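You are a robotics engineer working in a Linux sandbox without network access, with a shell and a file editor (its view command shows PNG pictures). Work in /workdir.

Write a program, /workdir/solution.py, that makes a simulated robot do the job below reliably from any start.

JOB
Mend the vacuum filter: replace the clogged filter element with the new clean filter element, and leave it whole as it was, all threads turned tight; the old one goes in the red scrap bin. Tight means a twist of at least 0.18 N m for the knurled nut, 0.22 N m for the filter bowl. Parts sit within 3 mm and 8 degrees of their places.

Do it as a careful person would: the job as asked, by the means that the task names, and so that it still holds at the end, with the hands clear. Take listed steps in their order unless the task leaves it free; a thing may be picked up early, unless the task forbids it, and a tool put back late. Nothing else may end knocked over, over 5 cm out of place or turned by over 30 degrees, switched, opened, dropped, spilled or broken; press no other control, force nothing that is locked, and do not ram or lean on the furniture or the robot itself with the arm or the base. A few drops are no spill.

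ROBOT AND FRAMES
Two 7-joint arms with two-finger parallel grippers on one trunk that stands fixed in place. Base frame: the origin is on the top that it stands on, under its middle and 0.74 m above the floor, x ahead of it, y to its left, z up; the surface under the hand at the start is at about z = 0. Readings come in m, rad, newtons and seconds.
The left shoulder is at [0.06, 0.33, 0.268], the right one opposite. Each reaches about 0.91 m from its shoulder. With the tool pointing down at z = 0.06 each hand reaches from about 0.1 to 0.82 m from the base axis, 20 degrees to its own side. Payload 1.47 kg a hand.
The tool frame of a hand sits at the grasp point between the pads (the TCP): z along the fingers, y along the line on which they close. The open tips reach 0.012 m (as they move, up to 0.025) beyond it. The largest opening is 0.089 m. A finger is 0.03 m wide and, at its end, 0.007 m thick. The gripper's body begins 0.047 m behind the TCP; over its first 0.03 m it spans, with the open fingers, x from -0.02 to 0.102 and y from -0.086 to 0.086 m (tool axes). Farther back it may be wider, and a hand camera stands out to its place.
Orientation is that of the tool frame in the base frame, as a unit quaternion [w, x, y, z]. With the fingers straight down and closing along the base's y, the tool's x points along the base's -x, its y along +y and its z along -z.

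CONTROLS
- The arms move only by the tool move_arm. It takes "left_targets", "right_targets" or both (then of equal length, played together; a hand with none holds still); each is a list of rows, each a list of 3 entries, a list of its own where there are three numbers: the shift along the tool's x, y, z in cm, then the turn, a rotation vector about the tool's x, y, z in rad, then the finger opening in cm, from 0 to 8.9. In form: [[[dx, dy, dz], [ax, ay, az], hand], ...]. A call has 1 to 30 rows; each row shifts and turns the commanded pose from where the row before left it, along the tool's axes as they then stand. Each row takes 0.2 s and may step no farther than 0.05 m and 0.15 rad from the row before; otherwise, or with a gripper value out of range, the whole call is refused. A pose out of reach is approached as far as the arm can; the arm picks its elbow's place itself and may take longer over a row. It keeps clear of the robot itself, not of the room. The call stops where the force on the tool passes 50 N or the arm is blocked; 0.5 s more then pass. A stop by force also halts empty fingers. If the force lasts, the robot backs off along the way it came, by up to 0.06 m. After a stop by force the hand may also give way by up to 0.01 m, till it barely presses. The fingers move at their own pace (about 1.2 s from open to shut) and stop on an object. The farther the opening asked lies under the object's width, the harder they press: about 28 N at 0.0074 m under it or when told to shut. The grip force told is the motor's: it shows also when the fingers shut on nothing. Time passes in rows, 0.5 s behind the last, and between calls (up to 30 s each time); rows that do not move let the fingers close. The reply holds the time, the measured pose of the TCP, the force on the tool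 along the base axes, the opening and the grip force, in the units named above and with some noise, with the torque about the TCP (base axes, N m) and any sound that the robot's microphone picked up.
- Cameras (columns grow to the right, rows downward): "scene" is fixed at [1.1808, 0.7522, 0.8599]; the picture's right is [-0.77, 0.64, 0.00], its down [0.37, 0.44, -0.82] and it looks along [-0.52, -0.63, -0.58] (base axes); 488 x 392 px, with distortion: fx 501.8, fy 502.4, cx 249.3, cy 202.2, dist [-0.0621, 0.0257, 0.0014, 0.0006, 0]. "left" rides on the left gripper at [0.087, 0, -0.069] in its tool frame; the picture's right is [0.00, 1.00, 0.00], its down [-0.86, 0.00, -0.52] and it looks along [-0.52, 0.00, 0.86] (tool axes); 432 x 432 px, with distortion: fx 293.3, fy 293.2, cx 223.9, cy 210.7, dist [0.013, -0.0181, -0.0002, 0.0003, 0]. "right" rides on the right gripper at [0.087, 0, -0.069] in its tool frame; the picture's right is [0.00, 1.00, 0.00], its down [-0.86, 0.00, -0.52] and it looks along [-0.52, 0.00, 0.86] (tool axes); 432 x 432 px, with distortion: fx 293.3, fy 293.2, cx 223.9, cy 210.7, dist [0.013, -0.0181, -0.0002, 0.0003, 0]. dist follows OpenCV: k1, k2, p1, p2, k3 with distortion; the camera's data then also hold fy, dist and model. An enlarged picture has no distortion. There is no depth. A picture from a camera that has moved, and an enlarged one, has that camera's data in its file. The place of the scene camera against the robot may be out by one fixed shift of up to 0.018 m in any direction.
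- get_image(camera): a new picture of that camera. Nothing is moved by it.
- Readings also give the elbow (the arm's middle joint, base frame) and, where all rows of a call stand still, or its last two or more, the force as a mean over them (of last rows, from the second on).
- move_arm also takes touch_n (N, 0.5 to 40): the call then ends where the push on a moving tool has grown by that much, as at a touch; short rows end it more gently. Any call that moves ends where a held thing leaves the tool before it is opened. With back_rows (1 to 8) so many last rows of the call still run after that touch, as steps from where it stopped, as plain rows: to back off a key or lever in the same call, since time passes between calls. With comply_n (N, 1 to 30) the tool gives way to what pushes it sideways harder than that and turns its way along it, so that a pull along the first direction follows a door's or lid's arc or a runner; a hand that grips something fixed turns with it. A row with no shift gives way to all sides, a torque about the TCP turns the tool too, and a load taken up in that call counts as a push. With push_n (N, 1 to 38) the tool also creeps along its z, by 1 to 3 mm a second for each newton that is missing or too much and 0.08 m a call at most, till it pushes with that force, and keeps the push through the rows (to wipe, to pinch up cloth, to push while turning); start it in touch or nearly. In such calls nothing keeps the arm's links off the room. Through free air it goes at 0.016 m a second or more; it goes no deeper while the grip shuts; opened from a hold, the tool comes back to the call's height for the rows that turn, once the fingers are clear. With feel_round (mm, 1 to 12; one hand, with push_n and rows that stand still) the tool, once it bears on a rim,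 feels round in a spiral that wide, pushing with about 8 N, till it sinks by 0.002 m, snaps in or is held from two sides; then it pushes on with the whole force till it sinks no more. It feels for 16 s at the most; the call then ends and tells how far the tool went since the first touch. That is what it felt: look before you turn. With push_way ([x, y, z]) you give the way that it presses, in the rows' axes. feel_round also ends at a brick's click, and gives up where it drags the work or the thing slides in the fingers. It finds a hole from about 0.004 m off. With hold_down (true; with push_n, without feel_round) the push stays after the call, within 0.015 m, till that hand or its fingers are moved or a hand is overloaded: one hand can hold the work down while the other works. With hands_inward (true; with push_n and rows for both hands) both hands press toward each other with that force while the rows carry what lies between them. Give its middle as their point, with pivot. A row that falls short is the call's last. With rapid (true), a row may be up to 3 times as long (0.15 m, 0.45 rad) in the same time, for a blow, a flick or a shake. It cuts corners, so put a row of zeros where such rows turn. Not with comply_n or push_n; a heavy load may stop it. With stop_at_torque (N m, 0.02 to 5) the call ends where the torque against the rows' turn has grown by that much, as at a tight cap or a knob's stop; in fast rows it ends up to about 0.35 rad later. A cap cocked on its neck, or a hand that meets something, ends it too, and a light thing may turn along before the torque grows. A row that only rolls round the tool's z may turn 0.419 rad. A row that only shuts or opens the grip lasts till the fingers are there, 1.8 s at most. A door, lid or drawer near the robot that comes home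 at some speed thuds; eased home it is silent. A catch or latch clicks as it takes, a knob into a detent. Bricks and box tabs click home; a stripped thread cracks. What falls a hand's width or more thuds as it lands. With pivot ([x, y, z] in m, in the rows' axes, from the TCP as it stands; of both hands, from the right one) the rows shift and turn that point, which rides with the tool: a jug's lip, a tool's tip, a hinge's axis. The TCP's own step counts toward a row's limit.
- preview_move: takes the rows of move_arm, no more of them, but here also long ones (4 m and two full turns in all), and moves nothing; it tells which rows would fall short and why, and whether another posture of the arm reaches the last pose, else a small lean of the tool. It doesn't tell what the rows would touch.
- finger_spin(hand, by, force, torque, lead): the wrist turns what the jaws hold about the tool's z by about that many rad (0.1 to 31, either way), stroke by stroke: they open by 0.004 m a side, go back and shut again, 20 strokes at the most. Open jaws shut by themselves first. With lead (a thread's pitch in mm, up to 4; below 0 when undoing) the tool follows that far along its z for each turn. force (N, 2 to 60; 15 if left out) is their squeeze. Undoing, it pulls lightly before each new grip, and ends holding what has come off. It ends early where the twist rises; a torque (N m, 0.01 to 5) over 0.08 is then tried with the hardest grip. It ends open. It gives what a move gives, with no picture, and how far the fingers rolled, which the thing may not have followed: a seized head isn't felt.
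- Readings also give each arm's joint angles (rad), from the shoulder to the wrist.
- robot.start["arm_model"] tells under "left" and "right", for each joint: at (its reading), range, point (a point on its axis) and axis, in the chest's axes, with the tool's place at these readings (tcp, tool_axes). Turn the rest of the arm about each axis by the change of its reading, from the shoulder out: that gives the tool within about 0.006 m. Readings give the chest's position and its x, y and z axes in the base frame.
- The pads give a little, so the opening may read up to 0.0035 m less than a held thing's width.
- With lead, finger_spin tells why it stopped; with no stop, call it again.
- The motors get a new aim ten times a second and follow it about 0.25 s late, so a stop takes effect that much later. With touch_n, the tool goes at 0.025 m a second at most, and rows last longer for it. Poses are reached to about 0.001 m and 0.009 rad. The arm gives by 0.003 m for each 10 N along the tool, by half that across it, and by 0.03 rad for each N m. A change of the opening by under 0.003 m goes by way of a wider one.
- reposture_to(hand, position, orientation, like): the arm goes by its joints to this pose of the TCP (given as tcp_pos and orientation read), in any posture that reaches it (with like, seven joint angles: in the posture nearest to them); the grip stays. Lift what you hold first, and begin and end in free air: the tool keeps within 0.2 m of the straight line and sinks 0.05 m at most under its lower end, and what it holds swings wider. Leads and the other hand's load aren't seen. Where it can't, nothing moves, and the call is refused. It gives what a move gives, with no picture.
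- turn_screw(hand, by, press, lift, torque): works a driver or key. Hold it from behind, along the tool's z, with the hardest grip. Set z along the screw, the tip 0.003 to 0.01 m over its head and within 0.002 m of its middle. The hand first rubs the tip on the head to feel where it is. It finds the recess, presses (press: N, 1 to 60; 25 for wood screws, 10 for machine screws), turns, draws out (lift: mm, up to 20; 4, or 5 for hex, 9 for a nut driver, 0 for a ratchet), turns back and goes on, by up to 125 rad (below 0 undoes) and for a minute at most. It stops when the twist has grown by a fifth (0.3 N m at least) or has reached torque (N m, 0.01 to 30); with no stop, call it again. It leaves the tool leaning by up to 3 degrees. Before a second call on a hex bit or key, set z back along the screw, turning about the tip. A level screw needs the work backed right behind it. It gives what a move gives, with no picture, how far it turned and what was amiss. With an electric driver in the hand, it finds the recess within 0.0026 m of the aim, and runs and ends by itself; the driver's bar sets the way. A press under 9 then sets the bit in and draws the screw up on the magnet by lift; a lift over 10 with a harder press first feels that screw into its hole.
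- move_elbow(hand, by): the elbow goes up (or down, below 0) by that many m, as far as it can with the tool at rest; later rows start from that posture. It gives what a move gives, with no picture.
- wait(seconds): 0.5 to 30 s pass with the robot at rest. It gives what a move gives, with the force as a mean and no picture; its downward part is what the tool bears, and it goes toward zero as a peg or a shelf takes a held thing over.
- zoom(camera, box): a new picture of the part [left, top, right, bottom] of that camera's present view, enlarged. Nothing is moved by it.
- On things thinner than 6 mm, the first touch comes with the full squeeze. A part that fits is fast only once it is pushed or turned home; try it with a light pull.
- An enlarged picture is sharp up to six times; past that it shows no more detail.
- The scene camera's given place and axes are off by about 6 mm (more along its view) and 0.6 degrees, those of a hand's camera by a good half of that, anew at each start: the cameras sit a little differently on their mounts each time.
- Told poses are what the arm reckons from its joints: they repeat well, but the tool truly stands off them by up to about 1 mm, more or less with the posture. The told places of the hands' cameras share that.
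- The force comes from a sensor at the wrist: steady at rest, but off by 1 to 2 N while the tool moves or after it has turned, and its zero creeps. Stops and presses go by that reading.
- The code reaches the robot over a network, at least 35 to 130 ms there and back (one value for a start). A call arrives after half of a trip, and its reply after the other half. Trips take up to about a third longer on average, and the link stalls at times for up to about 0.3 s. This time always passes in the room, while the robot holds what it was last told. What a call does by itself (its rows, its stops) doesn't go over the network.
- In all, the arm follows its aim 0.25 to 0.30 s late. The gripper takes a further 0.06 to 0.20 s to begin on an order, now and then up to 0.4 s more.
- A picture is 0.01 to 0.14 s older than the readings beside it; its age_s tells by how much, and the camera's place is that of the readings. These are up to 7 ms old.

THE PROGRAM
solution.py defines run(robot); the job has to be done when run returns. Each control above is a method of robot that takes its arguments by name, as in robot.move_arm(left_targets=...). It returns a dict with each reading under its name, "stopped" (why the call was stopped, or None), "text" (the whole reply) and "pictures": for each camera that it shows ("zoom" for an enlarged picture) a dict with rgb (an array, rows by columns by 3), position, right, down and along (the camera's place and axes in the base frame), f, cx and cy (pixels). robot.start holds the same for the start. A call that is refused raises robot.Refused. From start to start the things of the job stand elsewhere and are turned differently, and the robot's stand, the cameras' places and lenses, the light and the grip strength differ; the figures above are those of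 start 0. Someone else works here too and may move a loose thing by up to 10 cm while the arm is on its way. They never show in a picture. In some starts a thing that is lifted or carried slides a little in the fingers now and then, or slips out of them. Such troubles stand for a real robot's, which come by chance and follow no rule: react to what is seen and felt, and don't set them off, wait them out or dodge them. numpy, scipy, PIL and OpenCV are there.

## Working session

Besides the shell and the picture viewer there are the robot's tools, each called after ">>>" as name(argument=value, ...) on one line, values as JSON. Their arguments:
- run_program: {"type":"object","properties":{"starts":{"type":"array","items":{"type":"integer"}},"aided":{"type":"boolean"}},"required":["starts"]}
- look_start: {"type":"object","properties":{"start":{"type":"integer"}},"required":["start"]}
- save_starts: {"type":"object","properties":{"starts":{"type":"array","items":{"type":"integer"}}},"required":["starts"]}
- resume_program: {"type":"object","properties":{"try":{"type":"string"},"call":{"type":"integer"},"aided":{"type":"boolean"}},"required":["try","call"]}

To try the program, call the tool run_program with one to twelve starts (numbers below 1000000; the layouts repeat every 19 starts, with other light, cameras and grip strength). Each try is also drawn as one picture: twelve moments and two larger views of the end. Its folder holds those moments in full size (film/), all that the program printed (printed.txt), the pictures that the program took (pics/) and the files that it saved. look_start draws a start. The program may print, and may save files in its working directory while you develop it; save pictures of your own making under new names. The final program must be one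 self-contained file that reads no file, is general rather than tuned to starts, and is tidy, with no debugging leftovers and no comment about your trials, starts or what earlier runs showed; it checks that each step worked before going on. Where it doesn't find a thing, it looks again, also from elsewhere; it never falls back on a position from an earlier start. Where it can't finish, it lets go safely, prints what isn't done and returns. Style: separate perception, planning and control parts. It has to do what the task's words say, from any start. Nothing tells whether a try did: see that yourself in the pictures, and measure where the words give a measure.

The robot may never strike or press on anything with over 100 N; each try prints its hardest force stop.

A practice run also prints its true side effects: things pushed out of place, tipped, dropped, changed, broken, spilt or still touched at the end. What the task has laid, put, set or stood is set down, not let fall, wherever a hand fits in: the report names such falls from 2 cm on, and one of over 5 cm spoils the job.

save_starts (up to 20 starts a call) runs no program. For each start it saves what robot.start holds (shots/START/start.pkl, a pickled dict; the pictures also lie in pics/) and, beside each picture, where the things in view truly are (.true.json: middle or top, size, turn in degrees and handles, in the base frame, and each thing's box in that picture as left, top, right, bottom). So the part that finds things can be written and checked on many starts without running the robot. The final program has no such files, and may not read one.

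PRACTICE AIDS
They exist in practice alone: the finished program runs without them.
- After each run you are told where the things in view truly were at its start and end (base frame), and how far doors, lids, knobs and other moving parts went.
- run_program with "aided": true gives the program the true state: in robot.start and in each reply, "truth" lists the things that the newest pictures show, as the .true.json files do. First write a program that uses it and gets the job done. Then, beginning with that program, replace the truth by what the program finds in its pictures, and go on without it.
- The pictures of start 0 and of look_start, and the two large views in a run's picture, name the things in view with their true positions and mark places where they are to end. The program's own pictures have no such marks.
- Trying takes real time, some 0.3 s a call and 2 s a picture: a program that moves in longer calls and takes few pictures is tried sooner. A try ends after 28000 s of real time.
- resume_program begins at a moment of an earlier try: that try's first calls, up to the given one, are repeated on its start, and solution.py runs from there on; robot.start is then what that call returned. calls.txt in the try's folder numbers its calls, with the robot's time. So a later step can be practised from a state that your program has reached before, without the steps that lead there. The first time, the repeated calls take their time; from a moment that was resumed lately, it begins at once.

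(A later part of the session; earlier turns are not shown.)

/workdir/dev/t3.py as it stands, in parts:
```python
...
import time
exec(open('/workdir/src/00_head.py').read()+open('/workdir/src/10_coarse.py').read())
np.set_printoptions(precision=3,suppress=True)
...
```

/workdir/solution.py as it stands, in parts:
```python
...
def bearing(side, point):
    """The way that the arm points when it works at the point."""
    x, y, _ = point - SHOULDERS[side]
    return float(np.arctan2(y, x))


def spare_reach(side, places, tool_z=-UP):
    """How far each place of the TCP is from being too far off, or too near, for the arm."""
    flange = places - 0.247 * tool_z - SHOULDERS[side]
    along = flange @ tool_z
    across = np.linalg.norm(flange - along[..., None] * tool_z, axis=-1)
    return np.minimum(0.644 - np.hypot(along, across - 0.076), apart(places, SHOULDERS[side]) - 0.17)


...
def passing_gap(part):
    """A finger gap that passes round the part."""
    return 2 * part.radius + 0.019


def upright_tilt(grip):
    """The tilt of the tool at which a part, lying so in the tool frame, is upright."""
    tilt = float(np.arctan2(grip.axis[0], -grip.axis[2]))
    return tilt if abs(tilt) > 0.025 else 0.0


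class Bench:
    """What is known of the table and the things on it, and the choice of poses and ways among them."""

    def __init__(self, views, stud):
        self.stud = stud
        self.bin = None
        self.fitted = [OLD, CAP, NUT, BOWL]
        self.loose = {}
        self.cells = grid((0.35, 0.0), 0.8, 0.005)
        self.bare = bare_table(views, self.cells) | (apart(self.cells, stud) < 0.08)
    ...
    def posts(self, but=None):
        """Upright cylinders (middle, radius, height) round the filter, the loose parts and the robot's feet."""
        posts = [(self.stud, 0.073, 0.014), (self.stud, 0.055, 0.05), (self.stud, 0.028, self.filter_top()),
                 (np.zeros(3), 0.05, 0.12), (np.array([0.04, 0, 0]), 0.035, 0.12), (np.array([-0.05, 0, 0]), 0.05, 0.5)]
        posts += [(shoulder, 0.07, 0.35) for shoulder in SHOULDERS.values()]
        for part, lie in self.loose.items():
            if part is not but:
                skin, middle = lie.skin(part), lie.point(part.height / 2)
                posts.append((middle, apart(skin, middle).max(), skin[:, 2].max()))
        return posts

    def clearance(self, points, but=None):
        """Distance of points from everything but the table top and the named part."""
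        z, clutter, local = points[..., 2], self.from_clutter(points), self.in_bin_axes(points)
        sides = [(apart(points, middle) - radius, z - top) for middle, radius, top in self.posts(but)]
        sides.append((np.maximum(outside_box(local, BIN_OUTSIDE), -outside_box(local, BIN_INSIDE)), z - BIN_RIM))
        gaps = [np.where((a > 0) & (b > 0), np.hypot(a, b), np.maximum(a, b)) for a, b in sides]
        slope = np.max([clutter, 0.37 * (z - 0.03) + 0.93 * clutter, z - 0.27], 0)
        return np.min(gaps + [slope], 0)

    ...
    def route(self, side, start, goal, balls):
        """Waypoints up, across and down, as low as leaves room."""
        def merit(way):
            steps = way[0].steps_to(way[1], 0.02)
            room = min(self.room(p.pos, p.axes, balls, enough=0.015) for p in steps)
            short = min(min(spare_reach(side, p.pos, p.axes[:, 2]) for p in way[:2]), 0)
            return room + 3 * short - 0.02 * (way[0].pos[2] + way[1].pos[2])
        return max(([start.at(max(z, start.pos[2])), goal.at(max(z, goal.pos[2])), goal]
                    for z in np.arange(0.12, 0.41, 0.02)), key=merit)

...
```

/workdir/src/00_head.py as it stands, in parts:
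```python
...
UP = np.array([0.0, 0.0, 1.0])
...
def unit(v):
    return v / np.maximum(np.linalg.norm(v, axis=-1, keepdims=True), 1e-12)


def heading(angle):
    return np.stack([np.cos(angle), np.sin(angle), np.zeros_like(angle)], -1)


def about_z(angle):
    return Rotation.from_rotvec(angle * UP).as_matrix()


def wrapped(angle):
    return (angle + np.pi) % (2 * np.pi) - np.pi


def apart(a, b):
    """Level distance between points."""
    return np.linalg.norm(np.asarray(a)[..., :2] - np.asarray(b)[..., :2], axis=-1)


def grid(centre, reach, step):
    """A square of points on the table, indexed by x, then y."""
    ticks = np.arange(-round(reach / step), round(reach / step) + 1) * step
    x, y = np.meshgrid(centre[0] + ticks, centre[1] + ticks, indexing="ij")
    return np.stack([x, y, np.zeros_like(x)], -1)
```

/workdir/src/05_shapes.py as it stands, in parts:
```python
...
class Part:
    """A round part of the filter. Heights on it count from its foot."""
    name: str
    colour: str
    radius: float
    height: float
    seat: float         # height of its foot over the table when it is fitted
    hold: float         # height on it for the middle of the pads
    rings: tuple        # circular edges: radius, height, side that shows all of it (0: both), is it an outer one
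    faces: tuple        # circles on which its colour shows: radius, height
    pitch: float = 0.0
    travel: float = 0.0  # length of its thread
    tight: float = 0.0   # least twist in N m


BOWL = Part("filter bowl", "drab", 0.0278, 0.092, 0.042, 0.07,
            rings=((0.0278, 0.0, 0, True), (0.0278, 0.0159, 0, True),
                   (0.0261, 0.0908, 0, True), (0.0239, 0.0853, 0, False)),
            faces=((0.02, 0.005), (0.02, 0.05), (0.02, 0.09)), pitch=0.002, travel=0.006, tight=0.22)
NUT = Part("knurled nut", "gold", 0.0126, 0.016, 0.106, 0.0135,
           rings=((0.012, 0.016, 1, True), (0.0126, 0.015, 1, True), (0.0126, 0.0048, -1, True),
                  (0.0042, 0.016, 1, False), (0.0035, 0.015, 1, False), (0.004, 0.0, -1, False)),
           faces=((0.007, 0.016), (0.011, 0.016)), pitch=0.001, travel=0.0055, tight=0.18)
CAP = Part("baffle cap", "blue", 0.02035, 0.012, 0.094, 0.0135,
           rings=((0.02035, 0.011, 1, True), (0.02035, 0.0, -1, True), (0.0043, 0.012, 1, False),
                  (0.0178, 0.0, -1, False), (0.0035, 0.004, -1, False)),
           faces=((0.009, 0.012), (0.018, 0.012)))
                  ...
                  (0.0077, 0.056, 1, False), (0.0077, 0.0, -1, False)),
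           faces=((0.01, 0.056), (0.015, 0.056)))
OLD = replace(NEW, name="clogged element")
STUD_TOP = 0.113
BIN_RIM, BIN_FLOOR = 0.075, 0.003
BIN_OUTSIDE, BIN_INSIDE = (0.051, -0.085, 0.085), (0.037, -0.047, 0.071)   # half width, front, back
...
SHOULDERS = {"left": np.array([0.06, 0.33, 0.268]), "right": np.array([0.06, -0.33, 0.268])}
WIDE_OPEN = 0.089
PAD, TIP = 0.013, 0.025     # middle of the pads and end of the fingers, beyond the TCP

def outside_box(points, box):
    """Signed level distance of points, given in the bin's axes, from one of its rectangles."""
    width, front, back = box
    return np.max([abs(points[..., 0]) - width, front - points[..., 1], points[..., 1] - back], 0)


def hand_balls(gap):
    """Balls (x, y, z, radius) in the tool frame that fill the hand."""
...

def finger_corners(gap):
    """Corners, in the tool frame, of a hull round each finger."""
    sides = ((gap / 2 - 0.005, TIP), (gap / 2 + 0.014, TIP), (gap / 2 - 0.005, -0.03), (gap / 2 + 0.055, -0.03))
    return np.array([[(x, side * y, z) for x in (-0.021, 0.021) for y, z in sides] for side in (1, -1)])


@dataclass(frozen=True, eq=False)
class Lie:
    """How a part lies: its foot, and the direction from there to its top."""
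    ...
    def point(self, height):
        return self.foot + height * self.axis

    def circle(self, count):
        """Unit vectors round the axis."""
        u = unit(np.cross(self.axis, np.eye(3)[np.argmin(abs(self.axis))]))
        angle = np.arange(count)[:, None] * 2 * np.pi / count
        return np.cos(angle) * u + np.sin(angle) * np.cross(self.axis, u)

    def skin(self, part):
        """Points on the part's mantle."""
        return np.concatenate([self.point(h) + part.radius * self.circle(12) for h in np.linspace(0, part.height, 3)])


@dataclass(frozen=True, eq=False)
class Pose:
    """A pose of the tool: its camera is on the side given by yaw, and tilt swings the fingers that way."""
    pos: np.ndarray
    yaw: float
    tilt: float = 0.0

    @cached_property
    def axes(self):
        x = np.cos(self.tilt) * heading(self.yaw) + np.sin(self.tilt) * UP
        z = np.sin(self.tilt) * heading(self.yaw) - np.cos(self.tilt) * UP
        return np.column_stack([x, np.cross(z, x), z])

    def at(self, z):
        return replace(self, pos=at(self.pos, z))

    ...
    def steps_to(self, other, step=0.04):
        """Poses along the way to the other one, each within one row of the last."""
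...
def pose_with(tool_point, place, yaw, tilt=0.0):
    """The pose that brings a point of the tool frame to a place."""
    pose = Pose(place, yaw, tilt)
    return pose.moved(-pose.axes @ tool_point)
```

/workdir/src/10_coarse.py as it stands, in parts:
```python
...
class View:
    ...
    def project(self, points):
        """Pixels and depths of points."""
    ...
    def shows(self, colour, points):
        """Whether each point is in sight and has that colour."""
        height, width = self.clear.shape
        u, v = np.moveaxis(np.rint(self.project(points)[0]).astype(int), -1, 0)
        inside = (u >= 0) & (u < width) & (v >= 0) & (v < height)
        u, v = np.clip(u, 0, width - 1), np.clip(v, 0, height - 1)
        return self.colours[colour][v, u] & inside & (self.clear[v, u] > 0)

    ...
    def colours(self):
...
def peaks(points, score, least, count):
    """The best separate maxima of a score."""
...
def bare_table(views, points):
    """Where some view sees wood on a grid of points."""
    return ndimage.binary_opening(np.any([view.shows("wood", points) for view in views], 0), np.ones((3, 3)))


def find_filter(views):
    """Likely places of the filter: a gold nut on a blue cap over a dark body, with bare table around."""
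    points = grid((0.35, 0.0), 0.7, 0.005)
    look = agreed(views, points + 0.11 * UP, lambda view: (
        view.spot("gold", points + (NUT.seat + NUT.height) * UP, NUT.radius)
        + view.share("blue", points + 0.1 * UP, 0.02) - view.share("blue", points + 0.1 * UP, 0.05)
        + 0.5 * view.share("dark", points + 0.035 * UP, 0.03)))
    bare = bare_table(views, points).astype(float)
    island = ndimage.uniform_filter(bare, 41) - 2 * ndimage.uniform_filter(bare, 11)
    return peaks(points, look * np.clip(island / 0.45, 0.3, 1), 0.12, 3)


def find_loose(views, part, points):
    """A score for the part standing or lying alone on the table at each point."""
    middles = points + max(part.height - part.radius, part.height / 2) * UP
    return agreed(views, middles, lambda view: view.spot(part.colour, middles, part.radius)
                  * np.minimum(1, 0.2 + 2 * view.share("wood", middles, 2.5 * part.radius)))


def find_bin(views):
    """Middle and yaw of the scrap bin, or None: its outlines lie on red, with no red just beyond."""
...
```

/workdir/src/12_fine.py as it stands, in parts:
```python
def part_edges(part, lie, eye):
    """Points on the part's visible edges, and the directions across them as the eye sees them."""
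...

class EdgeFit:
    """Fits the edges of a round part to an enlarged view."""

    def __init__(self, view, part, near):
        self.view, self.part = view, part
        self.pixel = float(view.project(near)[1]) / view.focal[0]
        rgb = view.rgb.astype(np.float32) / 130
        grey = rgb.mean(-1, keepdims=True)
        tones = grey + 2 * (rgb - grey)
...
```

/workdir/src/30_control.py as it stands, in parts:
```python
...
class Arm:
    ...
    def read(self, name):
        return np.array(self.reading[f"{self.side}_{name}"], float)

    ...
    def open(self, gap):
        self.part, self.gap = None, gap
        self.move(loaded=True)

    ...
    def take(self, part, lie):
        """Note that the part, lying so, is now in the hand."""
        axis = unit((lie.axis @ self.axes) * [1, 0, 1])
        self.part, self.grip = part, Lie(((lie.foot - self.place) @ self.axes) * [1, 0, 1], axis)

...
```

View /workdir/dev/m.png

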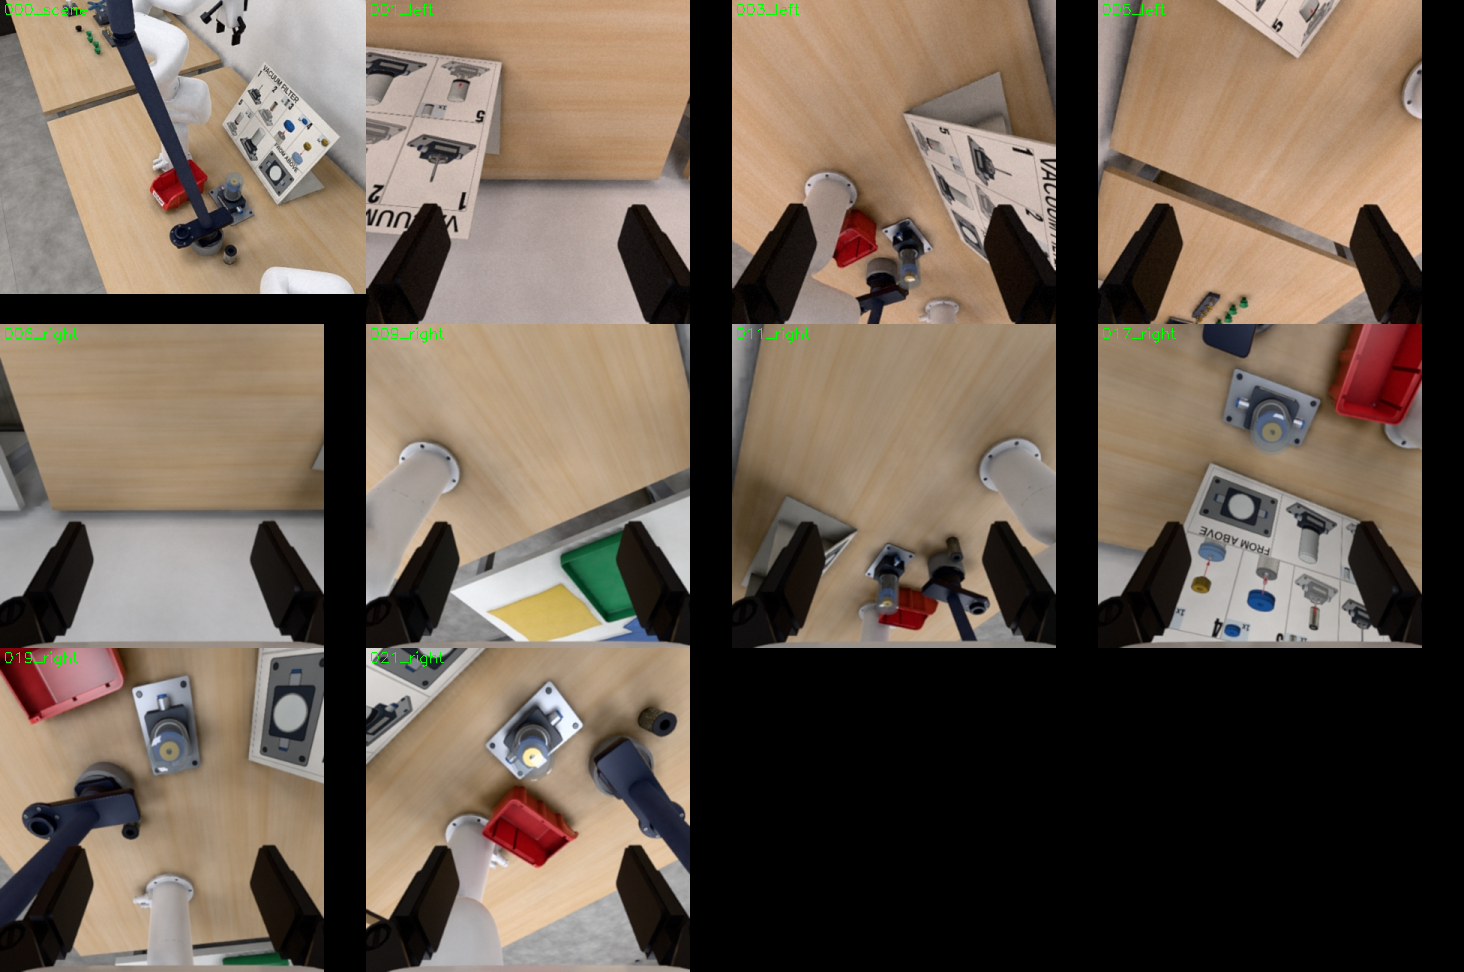

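```bash
cd /workdir && cp -r src dev/src_v1 && python3 - <<'E'
p='src/05_shapes.py'; s=open(p).read()
s=s.replace('''    tight: float = 0.0   # least twist in N m
''','''    tight: float = 0.0   # least twist in N m
    reversible: bool = False
''')
s=s.replace("faces=((0.01, 0.056), (0.015, 0.056)))","faces=((0.01, 0.056), (0.015, 0.056)), reversible=True)")
s=s.replace('''WIDE_OPEN = 0.089
''','''OTHER = {"left": "right", "right": "left"}
WIDE_OPEN = 0.089
''')
s=s.replace('''def finger_corners(gap):''','''def finger_depth(tilt):
    """How far the fingers reach below the TCP."""
    return TIP * np.cos(tilt) + 0.015 * abs(np.sin(tilt))


def finger_corners(gap):''')
s=s.replace('''        return np.concatenate([self.point(h) + part.radius * self.circle(12) for h in np.linspace(0, part.height, 3)])
''','''        return np.concatenate([self.point(h) + part.radius * self.circle(12) for h in np.linspace(0, part.height, 3)])

    def middle(self, part):
        return self.point(part.height / 2)

    def bottom(self, part):
        """Height of the part's lowest point."""
        return self.middle(part)[2] - abs(self.axis[2]) * part.height / 2 - np.hypot(*self.axis[:2]) * part.radius

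    def moved(self, shift):
        return Lie(self.foot + shift, self.axis)
''')
open(p,'w').write(s)
E
cat > src/20_planning.py <<'E'


# ======================================================================== planning

SWINGS = np.linspace(-2.4, 2.4, 17)     # yaws of the tool, from the way that the arm points
TILTS = (-0.6, -0.45, -0.25, 0.0, 0.25, 0.5, 0.7, 0.97)     # a quarter turn that keeps the hand off the table


def bearing(side, point):
    """The way that the arm points when it works at the point."""
    x, y, _ = point - SHOULDERS[side]
    return float(np.arctan2(y, x))


def spare_reach(side, places, tool_z=-UP):
    """How far each place of the TCP is from being too far off, or too near, for the arm."""
    flange = places - 0.247 * tool_z - SHOULDERS[side]
    along = flange @ tool_z
    across = np.linalg.norm(flange - along[..., None] * tool_z, axis=-1)
    return np.minimum(0.644 - np.hypot(along, across - 0.076), apart(flange, np.zeros(3)) - 0.17)


def passing_gap(part):
    """A finger gap that passes round the part."""
    return 2 * part.radius + 0.019


def upright_tilt(grip):
    """The tilt of the tool at which a part, lying so in the tool frame, is upright."""
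    tilt = float(np.arctan2(grip.axis[0], -grip.axis[2]))
    return tilt if abs(tilt) > 0.025 else 0.0


def resting_tilt(grip):
    """A tilt at which the part can be put on the table, and by how many quarter turns it is then from upright."""
    tilts = wrapped(upright_tilt(grip) + np.pi / 2 * np.array([0, 1, -1, 2]))
    allowed = np.clip(tilts, TILTS[0] - 0.05, TILTS[-1] + 0.08)
    best = np.argmax(abs(tilts - allowed) < 0.15)
    return round(float(allowed[best]), 6), (0, 1, 1, 2)[best]


def grip_on(part, lie, place, axes):
    """How the part lies in the frame of a tool that stands so, once the fingers have centred it."""
    grip = Lie(((lie.foot - place) @ axes) * [1, 0, 1], unit((lie.axis @ axes) * [1, 0, 1]))
    if part.reversible and abs(upright_tilt(grip) - np.mean(TILTS)) > np.pi / 2:
        return Lie(grip.point(part.height), -grip.axis)
    return grip


def regrips(part, grip, tilt):
    """How often the part has to be put down and taken anew before it is well held, upright at that tilt."""
    slid = grip.point(part.hold) - PAD * UP
    if abs(upright_tilt(grip) - tilt) < 0.1 and abs(slid[0]) < 0.01 and abs(slid[2]) < 0.003 + 0.15 * part.height:
        return 0
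    return 1 + resting_tilt(grip)[1]


def loaded_balls(part, grip, gap):
    """Balls that fill the hand, opened so far, and the part in it."""
    skin = grip.skin(part)
    return np.vstack([hand_balls(gap), np.c_[skin, np.zeros(len(skin))]])


def best_first(options):
    return sorted(options, key=lambda option: -option[0])


class Bench:
    """What is known of the table and the things on it, and the choice of poses and ways among them."""

    def __init__(self, views, stud):
        self.views, self.stud = views, stud
        self.bin = find_bin(views)
        self.fitted = [OLD, CAP, NUT, BOWL]
        self.loose, self.lost = {}, {}
        self.cells = grid((0.35, 0.0), 0.8, 0.005)
        self.bare = bare_table(views, self.cells) | (apart(self.cells, stud) < 0.08)
        if self.bin:
            from_bin, red = self.from_bin(self.cells), np.any([view.shows("red", self.cells) for view in views], 0)
            self.bare |= (from_bin < 0.02) | (from_bin < 0.1) & red
        self.bare |= ndimage.binary_closing(self.bare, np.ones((4, 4)))
        self.inland = 0.005 * ndimage.distance_transform_edt(table_top(self.bare))
        self.mark(stud, 0.08, True)

    # ---- what is where

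    def mark(self, point, radius, bare):
        """Note a patch as bare table or as clutter, which is all unknown things: leaflet, wall, table's edge."""
        self.bare[apart(self.cells, point) < radius] = bare
        self.clutter = 0.005 * (ndimage.distance_transform_edt(self.bare) - ndimage.distance_transform_edt(~self.bare))

    def lose(self, part, near):
        self.fitted = [other for other in self.fitted if other is not part]
        self.loose.pop(part, None)
        self.lost[part] = near

    def note(self, part, lie):
        self.lost.pop(part, None)
        if apart(lie.foot, self.stud) < 0.0025 and lie.axis[2] > 0.99 and lie.foot[2] < part.seat + part.travel + 0.001:
            self.fitted.append(part)
        else:
            self.loose[part] = lie
            self.mark(lie.middle(part), part.radius + 0.015, True)

    def lookup(self, chart, points):
        index = ((points[..., :2] - self.cells[0, 0, :2]) / 0.005).reshape(-1, 2).T
        return ndimage.map_coordinates(chart, index, order=1, mode="nearest").reshape(points.shape[:-1])

    def from_bin(self, points, box=BIN_OUTSIDE):
        return outside_box((points - self.bin[0]) @ about_z(self.bin[1]), box)

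    def is_scrapped(self):
        return OLD in self.loose and self.from_bin(self.loose[OLD].middle(OLD), BIN_INSIDE) < 0 \
            and self.loose[OLD].bottom(OLD) < 0.02

    def filter_top(self):
        askew = [lie.skin(part)[:, 2].max() for part, lie in self.loose.items() if apart(lie.foot, self.stud) < 0.03]
        return max([STUD_TOP + 0.04 * bool(self.lost), *askew] + [part.seat + part.height for part in self.fitted])

    def posts(self, but=None):
        """Upright cylinders (middle, radius, height) round the filter, the loose parts and the robot's feet."""
        posts = [(self.stud, 0.073, 0.014), (self.stud, 0.055, 0.05), (self.stud, 0.028, self.filter_top()),
                 (np.zeros(3), 0.05, 0.12), (np.array([0.04, 0, 0]), 0.035, 0.12), (np.array([-0.05, 0, 0]), 0.05, 0.5)]
        posts += [(shoulder, 0.07, 0.35) for shoulder in SHOULDERS.values()]
        for part, lie in self.loose.items():
            if part is not but:
                skin = lie.skin(part)
                posts.append((lie.middle(part), apart(skin, lie.middle(part)).max(), skin[:, 2].max()))
        return posts

    def suspects(self, views, part):
        """Places at which a lost part may have its middle, the likeliest first."""
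        near = self.lost[part]
        points = grid(near, 0.48, 0.004)[..., None, :] + np.array([0.01, 0.03, 0.05])[:, None] * UP
        score = find_loose(views, part, points)
        by_filter = apart(points, self.stud) < 0.09
        score[by_filter] -= 0.8 * np.maximum(find_loose(self.views, part, points[by_filter]), 0)
        score *= (self.lookup(self.inland, points) > 0.03) & (self.lookup(self.clutter, points) > -0.025)
        for other, lie in self.loose.items():
            score *= apart(points, lie.middle(other)) > other.radius + 0.01
        places = peaks(points, score * (1 - apart(points, near)), 0.05, 4)
        if apart(near, self.stud) < 0.08 and part.seat > max((other.seat for other in self.fitted), default=0) - part.pitch * 40:
            places.insert(0, at(self.stud, part.seat + part.height / 2 + 0.01))
        return places

    # ---- room to move

    def clearance(self, points, but=None):
        """Distance of points from everything but the table top and the named part."""
        z, clutter = points[..., 2], self.lookup(self.clutter, points)
        sides = [(apart(points, middle) - radius, z - top) for middle, radius, top in self.posts(but)]
        sides += [(apart(points, shoulder) - 0.12, abs(z - 0.27) - 0.1) for shoulder in SHOULDERS.values()]
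        if self.bin:
            sides.append((np.maximum(self.from_bin(points), -self.from_bin(points, BIN_INSIDE)), z - BIN_RIM))
        gaps = [np.where((a > 0) & (b > 0), np.hypot(a, b), np.maximum(a, b)) for a, b in sides]
        slope = np.max([clutter, 0.37 * (z - 0.03) + 0.93 * clutter, z - 0.27], 0)
        return np.min(gaps + [slope], 0)

    def room(self, side, pose, balls, but=None, enough=0.025):
        """The least clearance of the balls and the wrist in a pose, which may have many places."""
        inward = -heading(bearing(side, pose.pos.reshape(-1, 3).mean(0))) @ pose.axes
        balls = np.vstack([balls, (*0.076 * unit(inward[:2]), -0.25, 0.055)])
        gaps = self.clearance(pose.pos[..., None, :] + balls[:, :3] @ pose.axes.T, but) - balls[:, 3]
        return np.minimum(gaps.min(-1), enough) + 0.05 * (np.minimum(gaps, 0.05).mean(-1) - 0.05)

    def route(self, side, start, goal, balls):
        """Waypoints up, across and down, as low as leaves room."""
        def merit(way):
            room = min(self.room(side, pose, balls, enough=0.015) for pose in way[0].steps_to(way[1], 0.02))
            short = min(min(spare_reach(side, pose.pos, pose.axes[:, 2]) for pose in way[:2]), 0)
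            return room + 3 * short - 0.02 * (way[0].pos[2] + way[1].pos[2])
        return max(([start.at(max(z, start.pos[2])), goal.at(max(z, goal.pos[2])), goal]
                    for z in np.arange(0.12, 0.41, 0.02)), key=merit)

    # ---- poses, each with its merit and best first

    def lookout(self, side, point):
        """The place nearest over the point at which the hand can turn round, clear of walls and of the robot."""
        cells, out = self.cells, apart(self.cells, SHOULDERS[side])
        room = np.min([out - 0.28, 0.6 - out, apart(cells, SHOULDERS[OTHER[side]]) - 0.26,
                       apart(cells, np.zeros(3)) - 0.16, cells[..., 0] - 0.12, self.inland - 0.14], 0)
        merit = 10 * np.minimum(room, 0) - apart(cells, point)
        return at(cells[np.unravel_index(merit.argmax(), merit.shape)], 0.31)

    def grip_poses(self, side, part, tilt, swing):
        """Poses for taking a loose part that is wanted upright at that tilt."""
        lie = self.loose[part]
        way, lying = bearing(side, lie.foot), np.hypot(*lie.axis[:2])
        along = wrapped(np.arctan2(lie.axis[1], lie.axis[0]) - way + np.array([0, np.pi]))
        place = lie.point(part.height / 2 + (part.hold - part.height / 2) * lie.axis[2])
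        options = []
        for turn, lean in product(along[abs(along) < 2.8] if lying > 0.15 else SWINGS, {tilt, *TILTS}):
            pad = PAD * UP + lying ** 2 * np.array([np.copysign(0.005, lean - 0.2), 0, 0.006])
            pose = pose_with(pad, place, way + turn, lean)
            pose = pose.at(max(pose.pos[2], max(lie.bottom(part), 0) + finger_depth(lean) + 0.0005))
            if spare_reach(side, np.array([pose.pos, pose.pos + 0.1 * UP]), pose.axes[:, 2]).min() > 0:
                work = 0.02 * regrips(part, grip_on(part, lie, pose.pos, pose.axes), tilt) + 0.01 * abs(lean - tilt)
                room = self.room(side, pose, hand_balls(passing_gap(part)), part)
                options.append((room - work - 0.0005 * abs(turn - swing), pose))
        return best_first(options)

    def free_spots(self, part, sides):
        """Places near the filter where the part is clear of everything and in easy reach of those arms."""
        spots = grid(self.stud, 0.4, 0.01)
        gaps = [self.lookup(self.clutter, spots) - 0.04, self.from_bin(spots) - 0.015]
        gaps += [apart(spots, middle) - radius - 0.4 * min(top, 0.25) for middle, radius, top in self.posts(part)]
        room = np.minimum(np.min(gaps, 0) - part.radius - 0.3 * part.height, 0.042)
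        reach = np.minimum(np.min([spare_reach(side, spots + 0.15 * UP) for side in sides], 0), 0.11)
        merit = room + 0.4 * reach + 2 * np.minimum(reach - 0.01, 0) - 0.2 * apart(spots, self.stud)
        merit[(room < 0) | (reach < 0)] = -1
        return [(merit[apart(spots, spot) == 0][0], spot) for spot in peaks(spots, merit, -1, 40)]

    def resting_poses(self, side, taker, part, grip, swing):
        """Poses that put a held part on the table, as nearly upright as can be, for the taker to take it again."""
        tilt, quarters = resting_tilt(grip)
        balls, options = loaded_balls(part, grip, passing_gap(part)), []
        for (merit, spot), turn in product(self.free_spots(part, {side, taker}), SWINGS):
            middle = at(spot, part.radius if quarters == 1 else part.height / 2)
            poses = [pose_with(grip.middle(part), middle, bearing(side, spot) + turn, tilt)]
            if quarters == 1:
                x, y, _ = poses[0].axes @ grip.axis
                poses.append(pose_with(PAD * UP, middle, np.arctan2(y, x), TILTS[0]))
                merit -= 0.02 * abs(wrapped(poses[1].yaw - bearing(taker, spot)))
            reach = min(spare_reach(side, pose.pos + 0.1 * UP, pose.axes[:, 2]) for pose in poses)
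            if reach > 0:
                merit += 3 * min(self.room(side, pose, balls, part) for pose in poses) + 0.5 * min(reach, 0.08)
                options.append((merit - 0.0015 * abs(turn - swing) - 0.015 * abs(turn * tilt), poses[0]))
        return best_first(options)

    def stud_poses(self, side, tool_point, z, balls, tilt, swing):
        """Poses that bring a point of the tool to that height on the filter's axis."""
        poses = [pose_with(tool_point, at(self.stud, z), bearing(side, self.stud) + turn, tilt) for turn in SWINGS]
        return best_first((self.room(side, pose, balls[balls[:, 2] < -0.05]) - 0.002 * abs(turn - swing), pose)
                          for turn, pose in zip(SWINGS, poses))

    def bin_poses(self, side, grip, tilts):
        """Poses that stand the gripped old element in the bin, or hold it just over its floor."""
        local = np.array(list(product(np.linspace(-0.015, 0.015, 5), np.linspace(-0.025, 0.045, 8), (0, 0.007, 0.014))))
        places = local @ about_z(self.bin[1]).T + self.bin[0]
        balls, options = loaded_balls(OLD, grip, 2 * OLD.radius + 0.008), []
        for turn, tilt in product(np.linspace(-2.6, 2.6, 27), tilts):
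            pose = pose_with(grip.middle(OLD), np.zeros(3), bearing(side, self.bin[0]) + turn, tilt)
            pose = replace(pose, pos=places + at(pose.pos, BIN_FLOOR - (grip.skin(OLD) @ pose.axes[2]).min()))
            reach = np.minimum(*(spare_reach(side, pose.pos + z * UP, pose.axes[:, 2]) for z in (0, 0.09)))
            if reach.max() > 0:
                merit = (self.room(side, pose, balls, OLD, 0.015) - 0.5 * local[:, 2] + 0.2 * np.minimum(reach, 0.02)
                         - 0.005 * abs(tilt) - 0.02 * abs(tilt - upright_tilt(grip)) - 0.0003 * abs(turn) - (reach < 0))
                options.append((merit.max(), replace(pose, pos=pose.pos[merit.argmax()])))
        return best_first(options)

    def scrap_poses(self, side):
        """Poses in the bin for all the tilts with which the old element might be taken."""
        ups = {tilt: Pose(np.zeros(3), 0.0, tilt).axes[2] for tilt in TILTS[:-1]}
        return best_first(option for tilt, up in ups.items()
                          for option in self.bin_poses(side, Lie(PAD * UP - OLD.hold * up, up), [tilt]))
E
```

```text
(no output)
```

```bash
cd /workdir && python3 - <<'E'
p='src/20_planning.py'; s=open(p).read()
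s=s.replace(" and part.seat > max((other.seat for other in self.fitted), default=0) - part.pitch * 40:",":")
s=s.replace("        posts += [(shoulder, 0.07, 0.35) for shoulder in SHOULDERS.values()]\n","        posts += [(shoulder, *size) for shoulder in SHOULDERS.values() for size in ((0.07, 0.1), (0.045, 0.35))]\n")
s=s.replace('''    def clearance(self, points, but=None):
        """Distance of points from everything but the table top and the named part."""''','''    def clearance(self, side, points, but=None):
        """Distance of points on that arm from everything but the table top and the named part."""''')
s=s.replace("        sides += [(apart(points, shoulder) - 0.12, abs(z - 0.27) - 0.1) for shoulder in SHOULDERS.values()]\n","        sides.append((apart(points, SHOULDERS[OTHER[side]]) - 0.12, abs(z - 0.27) - 0.17))\n")
s=s.replace("self.clearance(pose.pos[...","self.clearance(side, pose.pos[...")
s=s.replace("        room = np.minimum(np.min(gaps, 0) - part.radius","        gaps += [apart(spots, SHOULDERS[OTHER[side]]) - 0.19 for side in sides]\n        room = np.minimum(np.min(gaps, 0) - part.radius")
open(p,'w').write(s)

p='src/10_coarse.py'; s=open(p).read()
s=s.replace('''def find_loose(views, part, points):
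    """A score for the part standing or lying alone on the table at each point."""
    middles = points + max(part.height - part.radius, part.height / 2) * UP
''','''def find_loose(views, part, middles):
    """A score for the part standing or lying on the table with its middle at each point."""
''')
s=s.replace('''def find_filter(views):''','''def table_top(bare):
    """The hull of the largest patch of bare table; walls are outside it."""
    patches, _ = ndimage.label(bare)
    largest = np.argwhere(patches == np.bincount(patches[bare]).argmax())
    return cv2.fillConvexPoly(np.zeros(bare.shape, np.uint8), cv2.convexHull(largest[:, ::-1].astype(np.int32)), 1)


def find_filter(views):''')
s+='''

def bin_is_there(view, scrap_bin):
    """Whether the view shows red all over the place of the bin, as far as that is in sight."""
    middle, yaw = scrap_bin
    local = grid((0, 0), 0.08, 0.005)
    floor = local[outside_box(local, BIN_INSIDE) < -0.005] @ about_z(yaw).T + middle
    points = np.concatenate([floor, floor + 0.04 * UP])
    return view.shows("red", points).sum() > 4 * view.shows("wood", points).sum()
'''
open(p,'w').write(s)

p='src/12_fine.py'; s=open(p).read()
s=s[:s.index("class EdgeFit:")]+'''class Edges:
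    """The edges in an enlarged view of a part."""

    def __init__(self, view, part, near, blur=0.0005):
        self.view, self.part = view, part
        self.pixel = float(view.project(near)[1]) / view.focal[0]
        rgb = view.rgb.astype(np.float32) / 130
        grey = rgb.mean(-1, keepdims=True)
        tones = grey + 2 * (rgb - grey)
        self.sharp = cv2.GaussianBlur(tones, (0, 0), 1.0)
        soft = cv2.GaussianBlur(tones, (0, 0), max(1.0, blur / self.pixel))
        pixels = np.stack(np.meshgrid(*map(np.arange, rgb.shape[1::-1])), -1)
        steps = []
        for way in 1.6 * blur / self.pixel * heading(np.arange(8) * np.pi / 8)[:, :2]:
            steps.append(np.linalg.norm(sample(soft, pixels + way) - sample(soft, pixels - way), axis=-1))
        self.contrast = np.array(steps) / (np.array(steps) + 0.2)    # across each of eight directions

    def pixels(self, points, shifts):
        """Flat pixel numbers of the points, a row for each shift."""
        view = self.view
        height, width = view.clear.shape
        lens = np.c_[view.axes[:2].T * view.focal + np.outer(view.axes[2], view.middle + 0.5), view.axes[2]]
        u, v, depth = np.float32((points - view.eye) @ lens).T[:, None] + np.float32(shifts @ lens).T[..., None]
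        return np.int32(np.clip(v / depth, 0, height - 1)) * width + np.int32(np.clip(u / depth, 0, width - 1))

    def coloured(self, lie, shifts):
        faces = np.concatenate([lie.point(h) + r * lie.circle(16) for r, h in self.part.faces])
        return self.view.colours[self.part.colour].take(self.pixels(faces, shifts)).mean(1)

    def agreement(self, lie, shifts):
        """How well edges and colour agree with the lie, moved by each shift."""
        points, across = part_edges(self.part, lie, self.view.eye)
        du, dv = (self.view.project(points + 1e-4 * across)[0] - self.view.project(points)[0]).T
        layer = np.int32(np.rint(np.arctan2(dv, du) * 8 / np.pi)) % 8 * self.contrast[0].size
        return self.contrast.take(self.pixels(points, shifts) + layer).mean(1) + 0.25 * self.coloured(lie, shifts)

    def nearest(self, points, across, reach):
        """For each point the offset of the likeliest edge within reach, and its strength from 0 to 1."""
        half = int(np.ceil(reach / self.pixel)) + 2
        ticks = np.arange(-half, half + 1) * self.pixel
        line = sample(self.sharp, self.view.project(points[:, None] + ticks[:, None] * across[:, None])[0])
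        step = np.linalg.norm(line[:, 2:] - line[:, :-2], axis=-1)
        before, here, after = step[:, :-2], step[:, 1:-1], step[:, 2:]
        crest = here * ((here >= before) & (here > after))
        best = np.arange(len(points)), (crest / (crest + 0.3) * np.exp(-(ticks[2:-2] / reach) ** 2)).argmax(1)
        between = 0.5 * (after - before)[best] / np.maximum((2 * here - before - after)[best], 1e-4)
        strength = crest[best] ** 2 / (crest[best] ** 2 + 0.06 ** 2)
        return ticks[2:-2][best[1]] + np.clip(between, -1, 1) * self.pixel, strength


def sample(image, pixels):
    return cv2.remap(image, np.float32(pixels), None, cv2.INTER_LINEAR, borderMode=cv2.BORDER_REPLICATE)


def search(pictures, lie, shifts):
    """The best agreement of the pictures with the lie, moved by one of the shifts, and the lie moved so."""
    score = np.mean([edges.agreement(lie, shifts) for edges in pictures], 0)
    return score.max(), lie.moved(shifts[score.argmax()])


FIXED, FREE = 1e-5, 1.0


def refine(pictures, lie, expected, slack, frame=np.eye(3)):
    """A match from 0 to 1, and the lie fitted to the edges.

    slack tells how far it may shift along, then turn about, the frame's axes from the expected lie.
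    Of several pictures, each may be a little out of place.
    """
    part, count = pictures[0].part, len(pictures)
    slack = np.r_[slack, [0.001 if count > 1 else FIXED] * 3 * count]
    spring = np.kron(np.eye(2 + count), frame.T) * (0.001 / slack)[:, None]
    errors = np.zeros((count, 3))
    for reach in (0.003, 0.002, 0.0015, 0.0012, 0.001, 0.0008, 0.0008, 0.0008)[count == 1:]:
        found = []
        for edges, error, own in zip(pictures, errors, np.eye(count)):
            points, across = part_edges(part, lie.moved(error), edges.view.eye)
            found.append((np.hstack([across, np.cross(points - lie.middle(part), across), np.kron(own, across)]),
                          *edges.nearest(points, across, reach)))
        rows, offset, strength = map(np.concatenate, zip(*found))
        back = np.r_[expected.middle(part) - lie.middle(part), np.cross(lie.axis, expected.axis), -errors.ravel()]
        change = np.zeros(len(slack))
        for _ in range(3):
            weight = np.sqrt(strength / (1 + ((offset - rows @ change) / (0.3 * reach)) ** 2))
            change = np.linalg.lstsq(np.vstack([rows * weight[:, None], spring]),
                                     np.r_[offset * weight, spring @ back], rcond=None)[0]
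        lie = lie_about(part, lie.middle(part) + change[:3], Rotation.from_rotvec(change[3:6]).apply(lie.axis))
        errors += change[6:].reshape(count, 3)
    coloured = np.mean([edges.coloured(lie, error[None]) for edges, error in zip(pictures, errors)])
    return np.mean(strength * (abs(offset) < 0.0005)) * (0.5 + 0.5 * coloured), lie


def best_of(fits):
    return max(fits, key=lambda fit: fit[0])


def fit_near(view, part, guess, reach, unsure=0.0):
    """Match and lie of a part that lies much as guessed, within reach of that place; its height may be unsure."""
    pictures = [Edges(view, part, guess.middle(part))]
    level = grid((0, 0), reach, 0.001).reshape(-1, 3)
    depths = np.unique([-unsure, 0, unsure])
    _, lie = search(pictures, guess, np.concatenate([level + d * unit(guess.foot - view.eye) for d in depths]))
    return refine(pictures, lie, guess, [FREE, FREE, max(unsure, FIXED), FIXED, FIXED, 0.05])


def fit_on_stud(view, part, stud):
    """Match and lie of a part that sits at some height on the filter."""
    guess = Lie(at(stud, part.seat), UP)
    pictures = [Edges(view, part, guess.point(part.height))]
    shifts = np.array(list(product((-0.001, 0, 0.001), (-0.001, 0, 0.001), np.arange(-0.001, 0.016, 0.0007))))
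    play = FIXED if part.pitch else 0.002
    return refine(pictures, search(pictures, guess, shifts)[1], guess, [play, play, FREE, FIXED, FIXED, FIXED])


def fit_held(view, part, expected, tool_axes):
    """Match and lie of a part between the fingers, where it may have slid or swung."""
    pictures = [Edges(view, part, expected.point(part.height))]
    ticks = np.arange(-0.012, 0.0121, 0.001)
    shifts = np.array([(x, 0, z) for x, z in product(ticks, ticks + 0.005)]) @ tool_axes.T
    slack = [0.003, 0.001, 0.003, FIXED, FIXED, FIXED]
    straight = refine(pictures, search(pictures, expected, shifts)[1], expected, slack, tool_axes)
    slack[4], fits = FREE, [straight]
    for swing in (0.0, -0.15, 0.15, -0.35, 0.35):
        axis = Rotation.from_rotvec(swing * tool_axes[:, 1]).apply(expected.axis)
        _, guess = search(pictures, Lie(expected.point(part.hold) - part.hold * axis, axis), shifts)
        match, lie = refine(pictures, guess, guess, slack, tool_axes)
        if match > straight[0] + 0.05 and lie.axis @ expected.axis < np.cos(0.035):
            fits.append((match, lie))
    return best_of(fits)


def fit_anyhow(views, part, middle):
    """Match and lie of a part near that middle: on the table on an end or its side, or else anyhow."""
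    pictures = [Edges(view, part, middle, 0.0009) for view in views]
    level = grid((0, 0), 0.012 + 0.2 * part.height, 0.002).reshape(-1, 3)
    spacing = 0.005 / max(part.radius, part.height / 2)

    def guesses(lean, heights):
        """The best few lies with that lean, on the table or with the middle at one of the heights."""
        found = []
        for way in np.linspace(0, 2 * np.pi, int(2 * np.pi * np.sin(lean) / spacing) + 1, endpoint=False):
            lie = lie_about(part, at(middle, 0), np.sin(lean) * heading(way) + np.cos(lean) * UP)
            rises = np.unique(np.maximum([0, *heights], -lie.bottom(part)))
            found.append(search(pictures, lie, np.concatenate([level + z * UP for z in rises])))
        return best_first(found)[:3]

    resting = best_of(refine(pictures, lie, lie, [FREE, FREE, FIXED, FIXED, FIXED, FREE])
                      for lean in (0, np.pi / 2, np.pi) for _, lie in guesses(lean, []))
    if resting[0] > part.clear_match:
        return resting
    leans = np.linspace(0, np.pi, 2 * round(np.pi / 2 / spacing) + 1)
    found = [guess for lean in leans[leans < (1.6 if part.reversible else 3.2)]
             for guess in guesses(lean, middle[2] + np.linspace(-0.014, 0.014, 5))]
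    match, lie = best_of(refine(pictures, lie, lie, [FREE] * 6) for _, lie in best_first(found)[:20])
    return (match, lie) if match > resting[0] + 0.06 else resting
'''
open(p,'w').write(s)

p='src/05_shapes.py'; s=open(p).read()
s=s.replace('''@dataclass(frozen=True, eq=False)
class Pose:''','''def lie_about(part, middle, axis):
    return Lie(middle - axis * part.height / 2, axis)


@dataclass(frozen=True, eq=False)
class Pose:''')
s=s.replace("    reversible: bool = False\n","    reversible: bool = False\n    clear_match: float = 0.8    # share of its edges that shows in a good picture\n")
s=s.replace("tight=0.22)","tight=0.22, clear_match=0.6)")
open(p,'w').write(s)
p='src/20_planning.py'; s=open(p).read()
s=s.replace('''def best_first(options):
    return sorted(options, key=lambda option: -option[0])


''','')
open(p,'w').write(s)
p='src/12_fine.py'; s=open(p).read()
s=s.replace('''def best_of(fits):
    return max(fits, key=lambda fit: fit[0])


''','')
open(p,'w').write(s)
open('src/00_head.py','a').write('''

def best_first(options):
    """Pairs of a merit and a choice, sorted."""
    return sorted(options, key=lambda option: -option[0])


def best_of(options):
    return best_first(options)[0]
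''')
E
```

```text
(no output)
```

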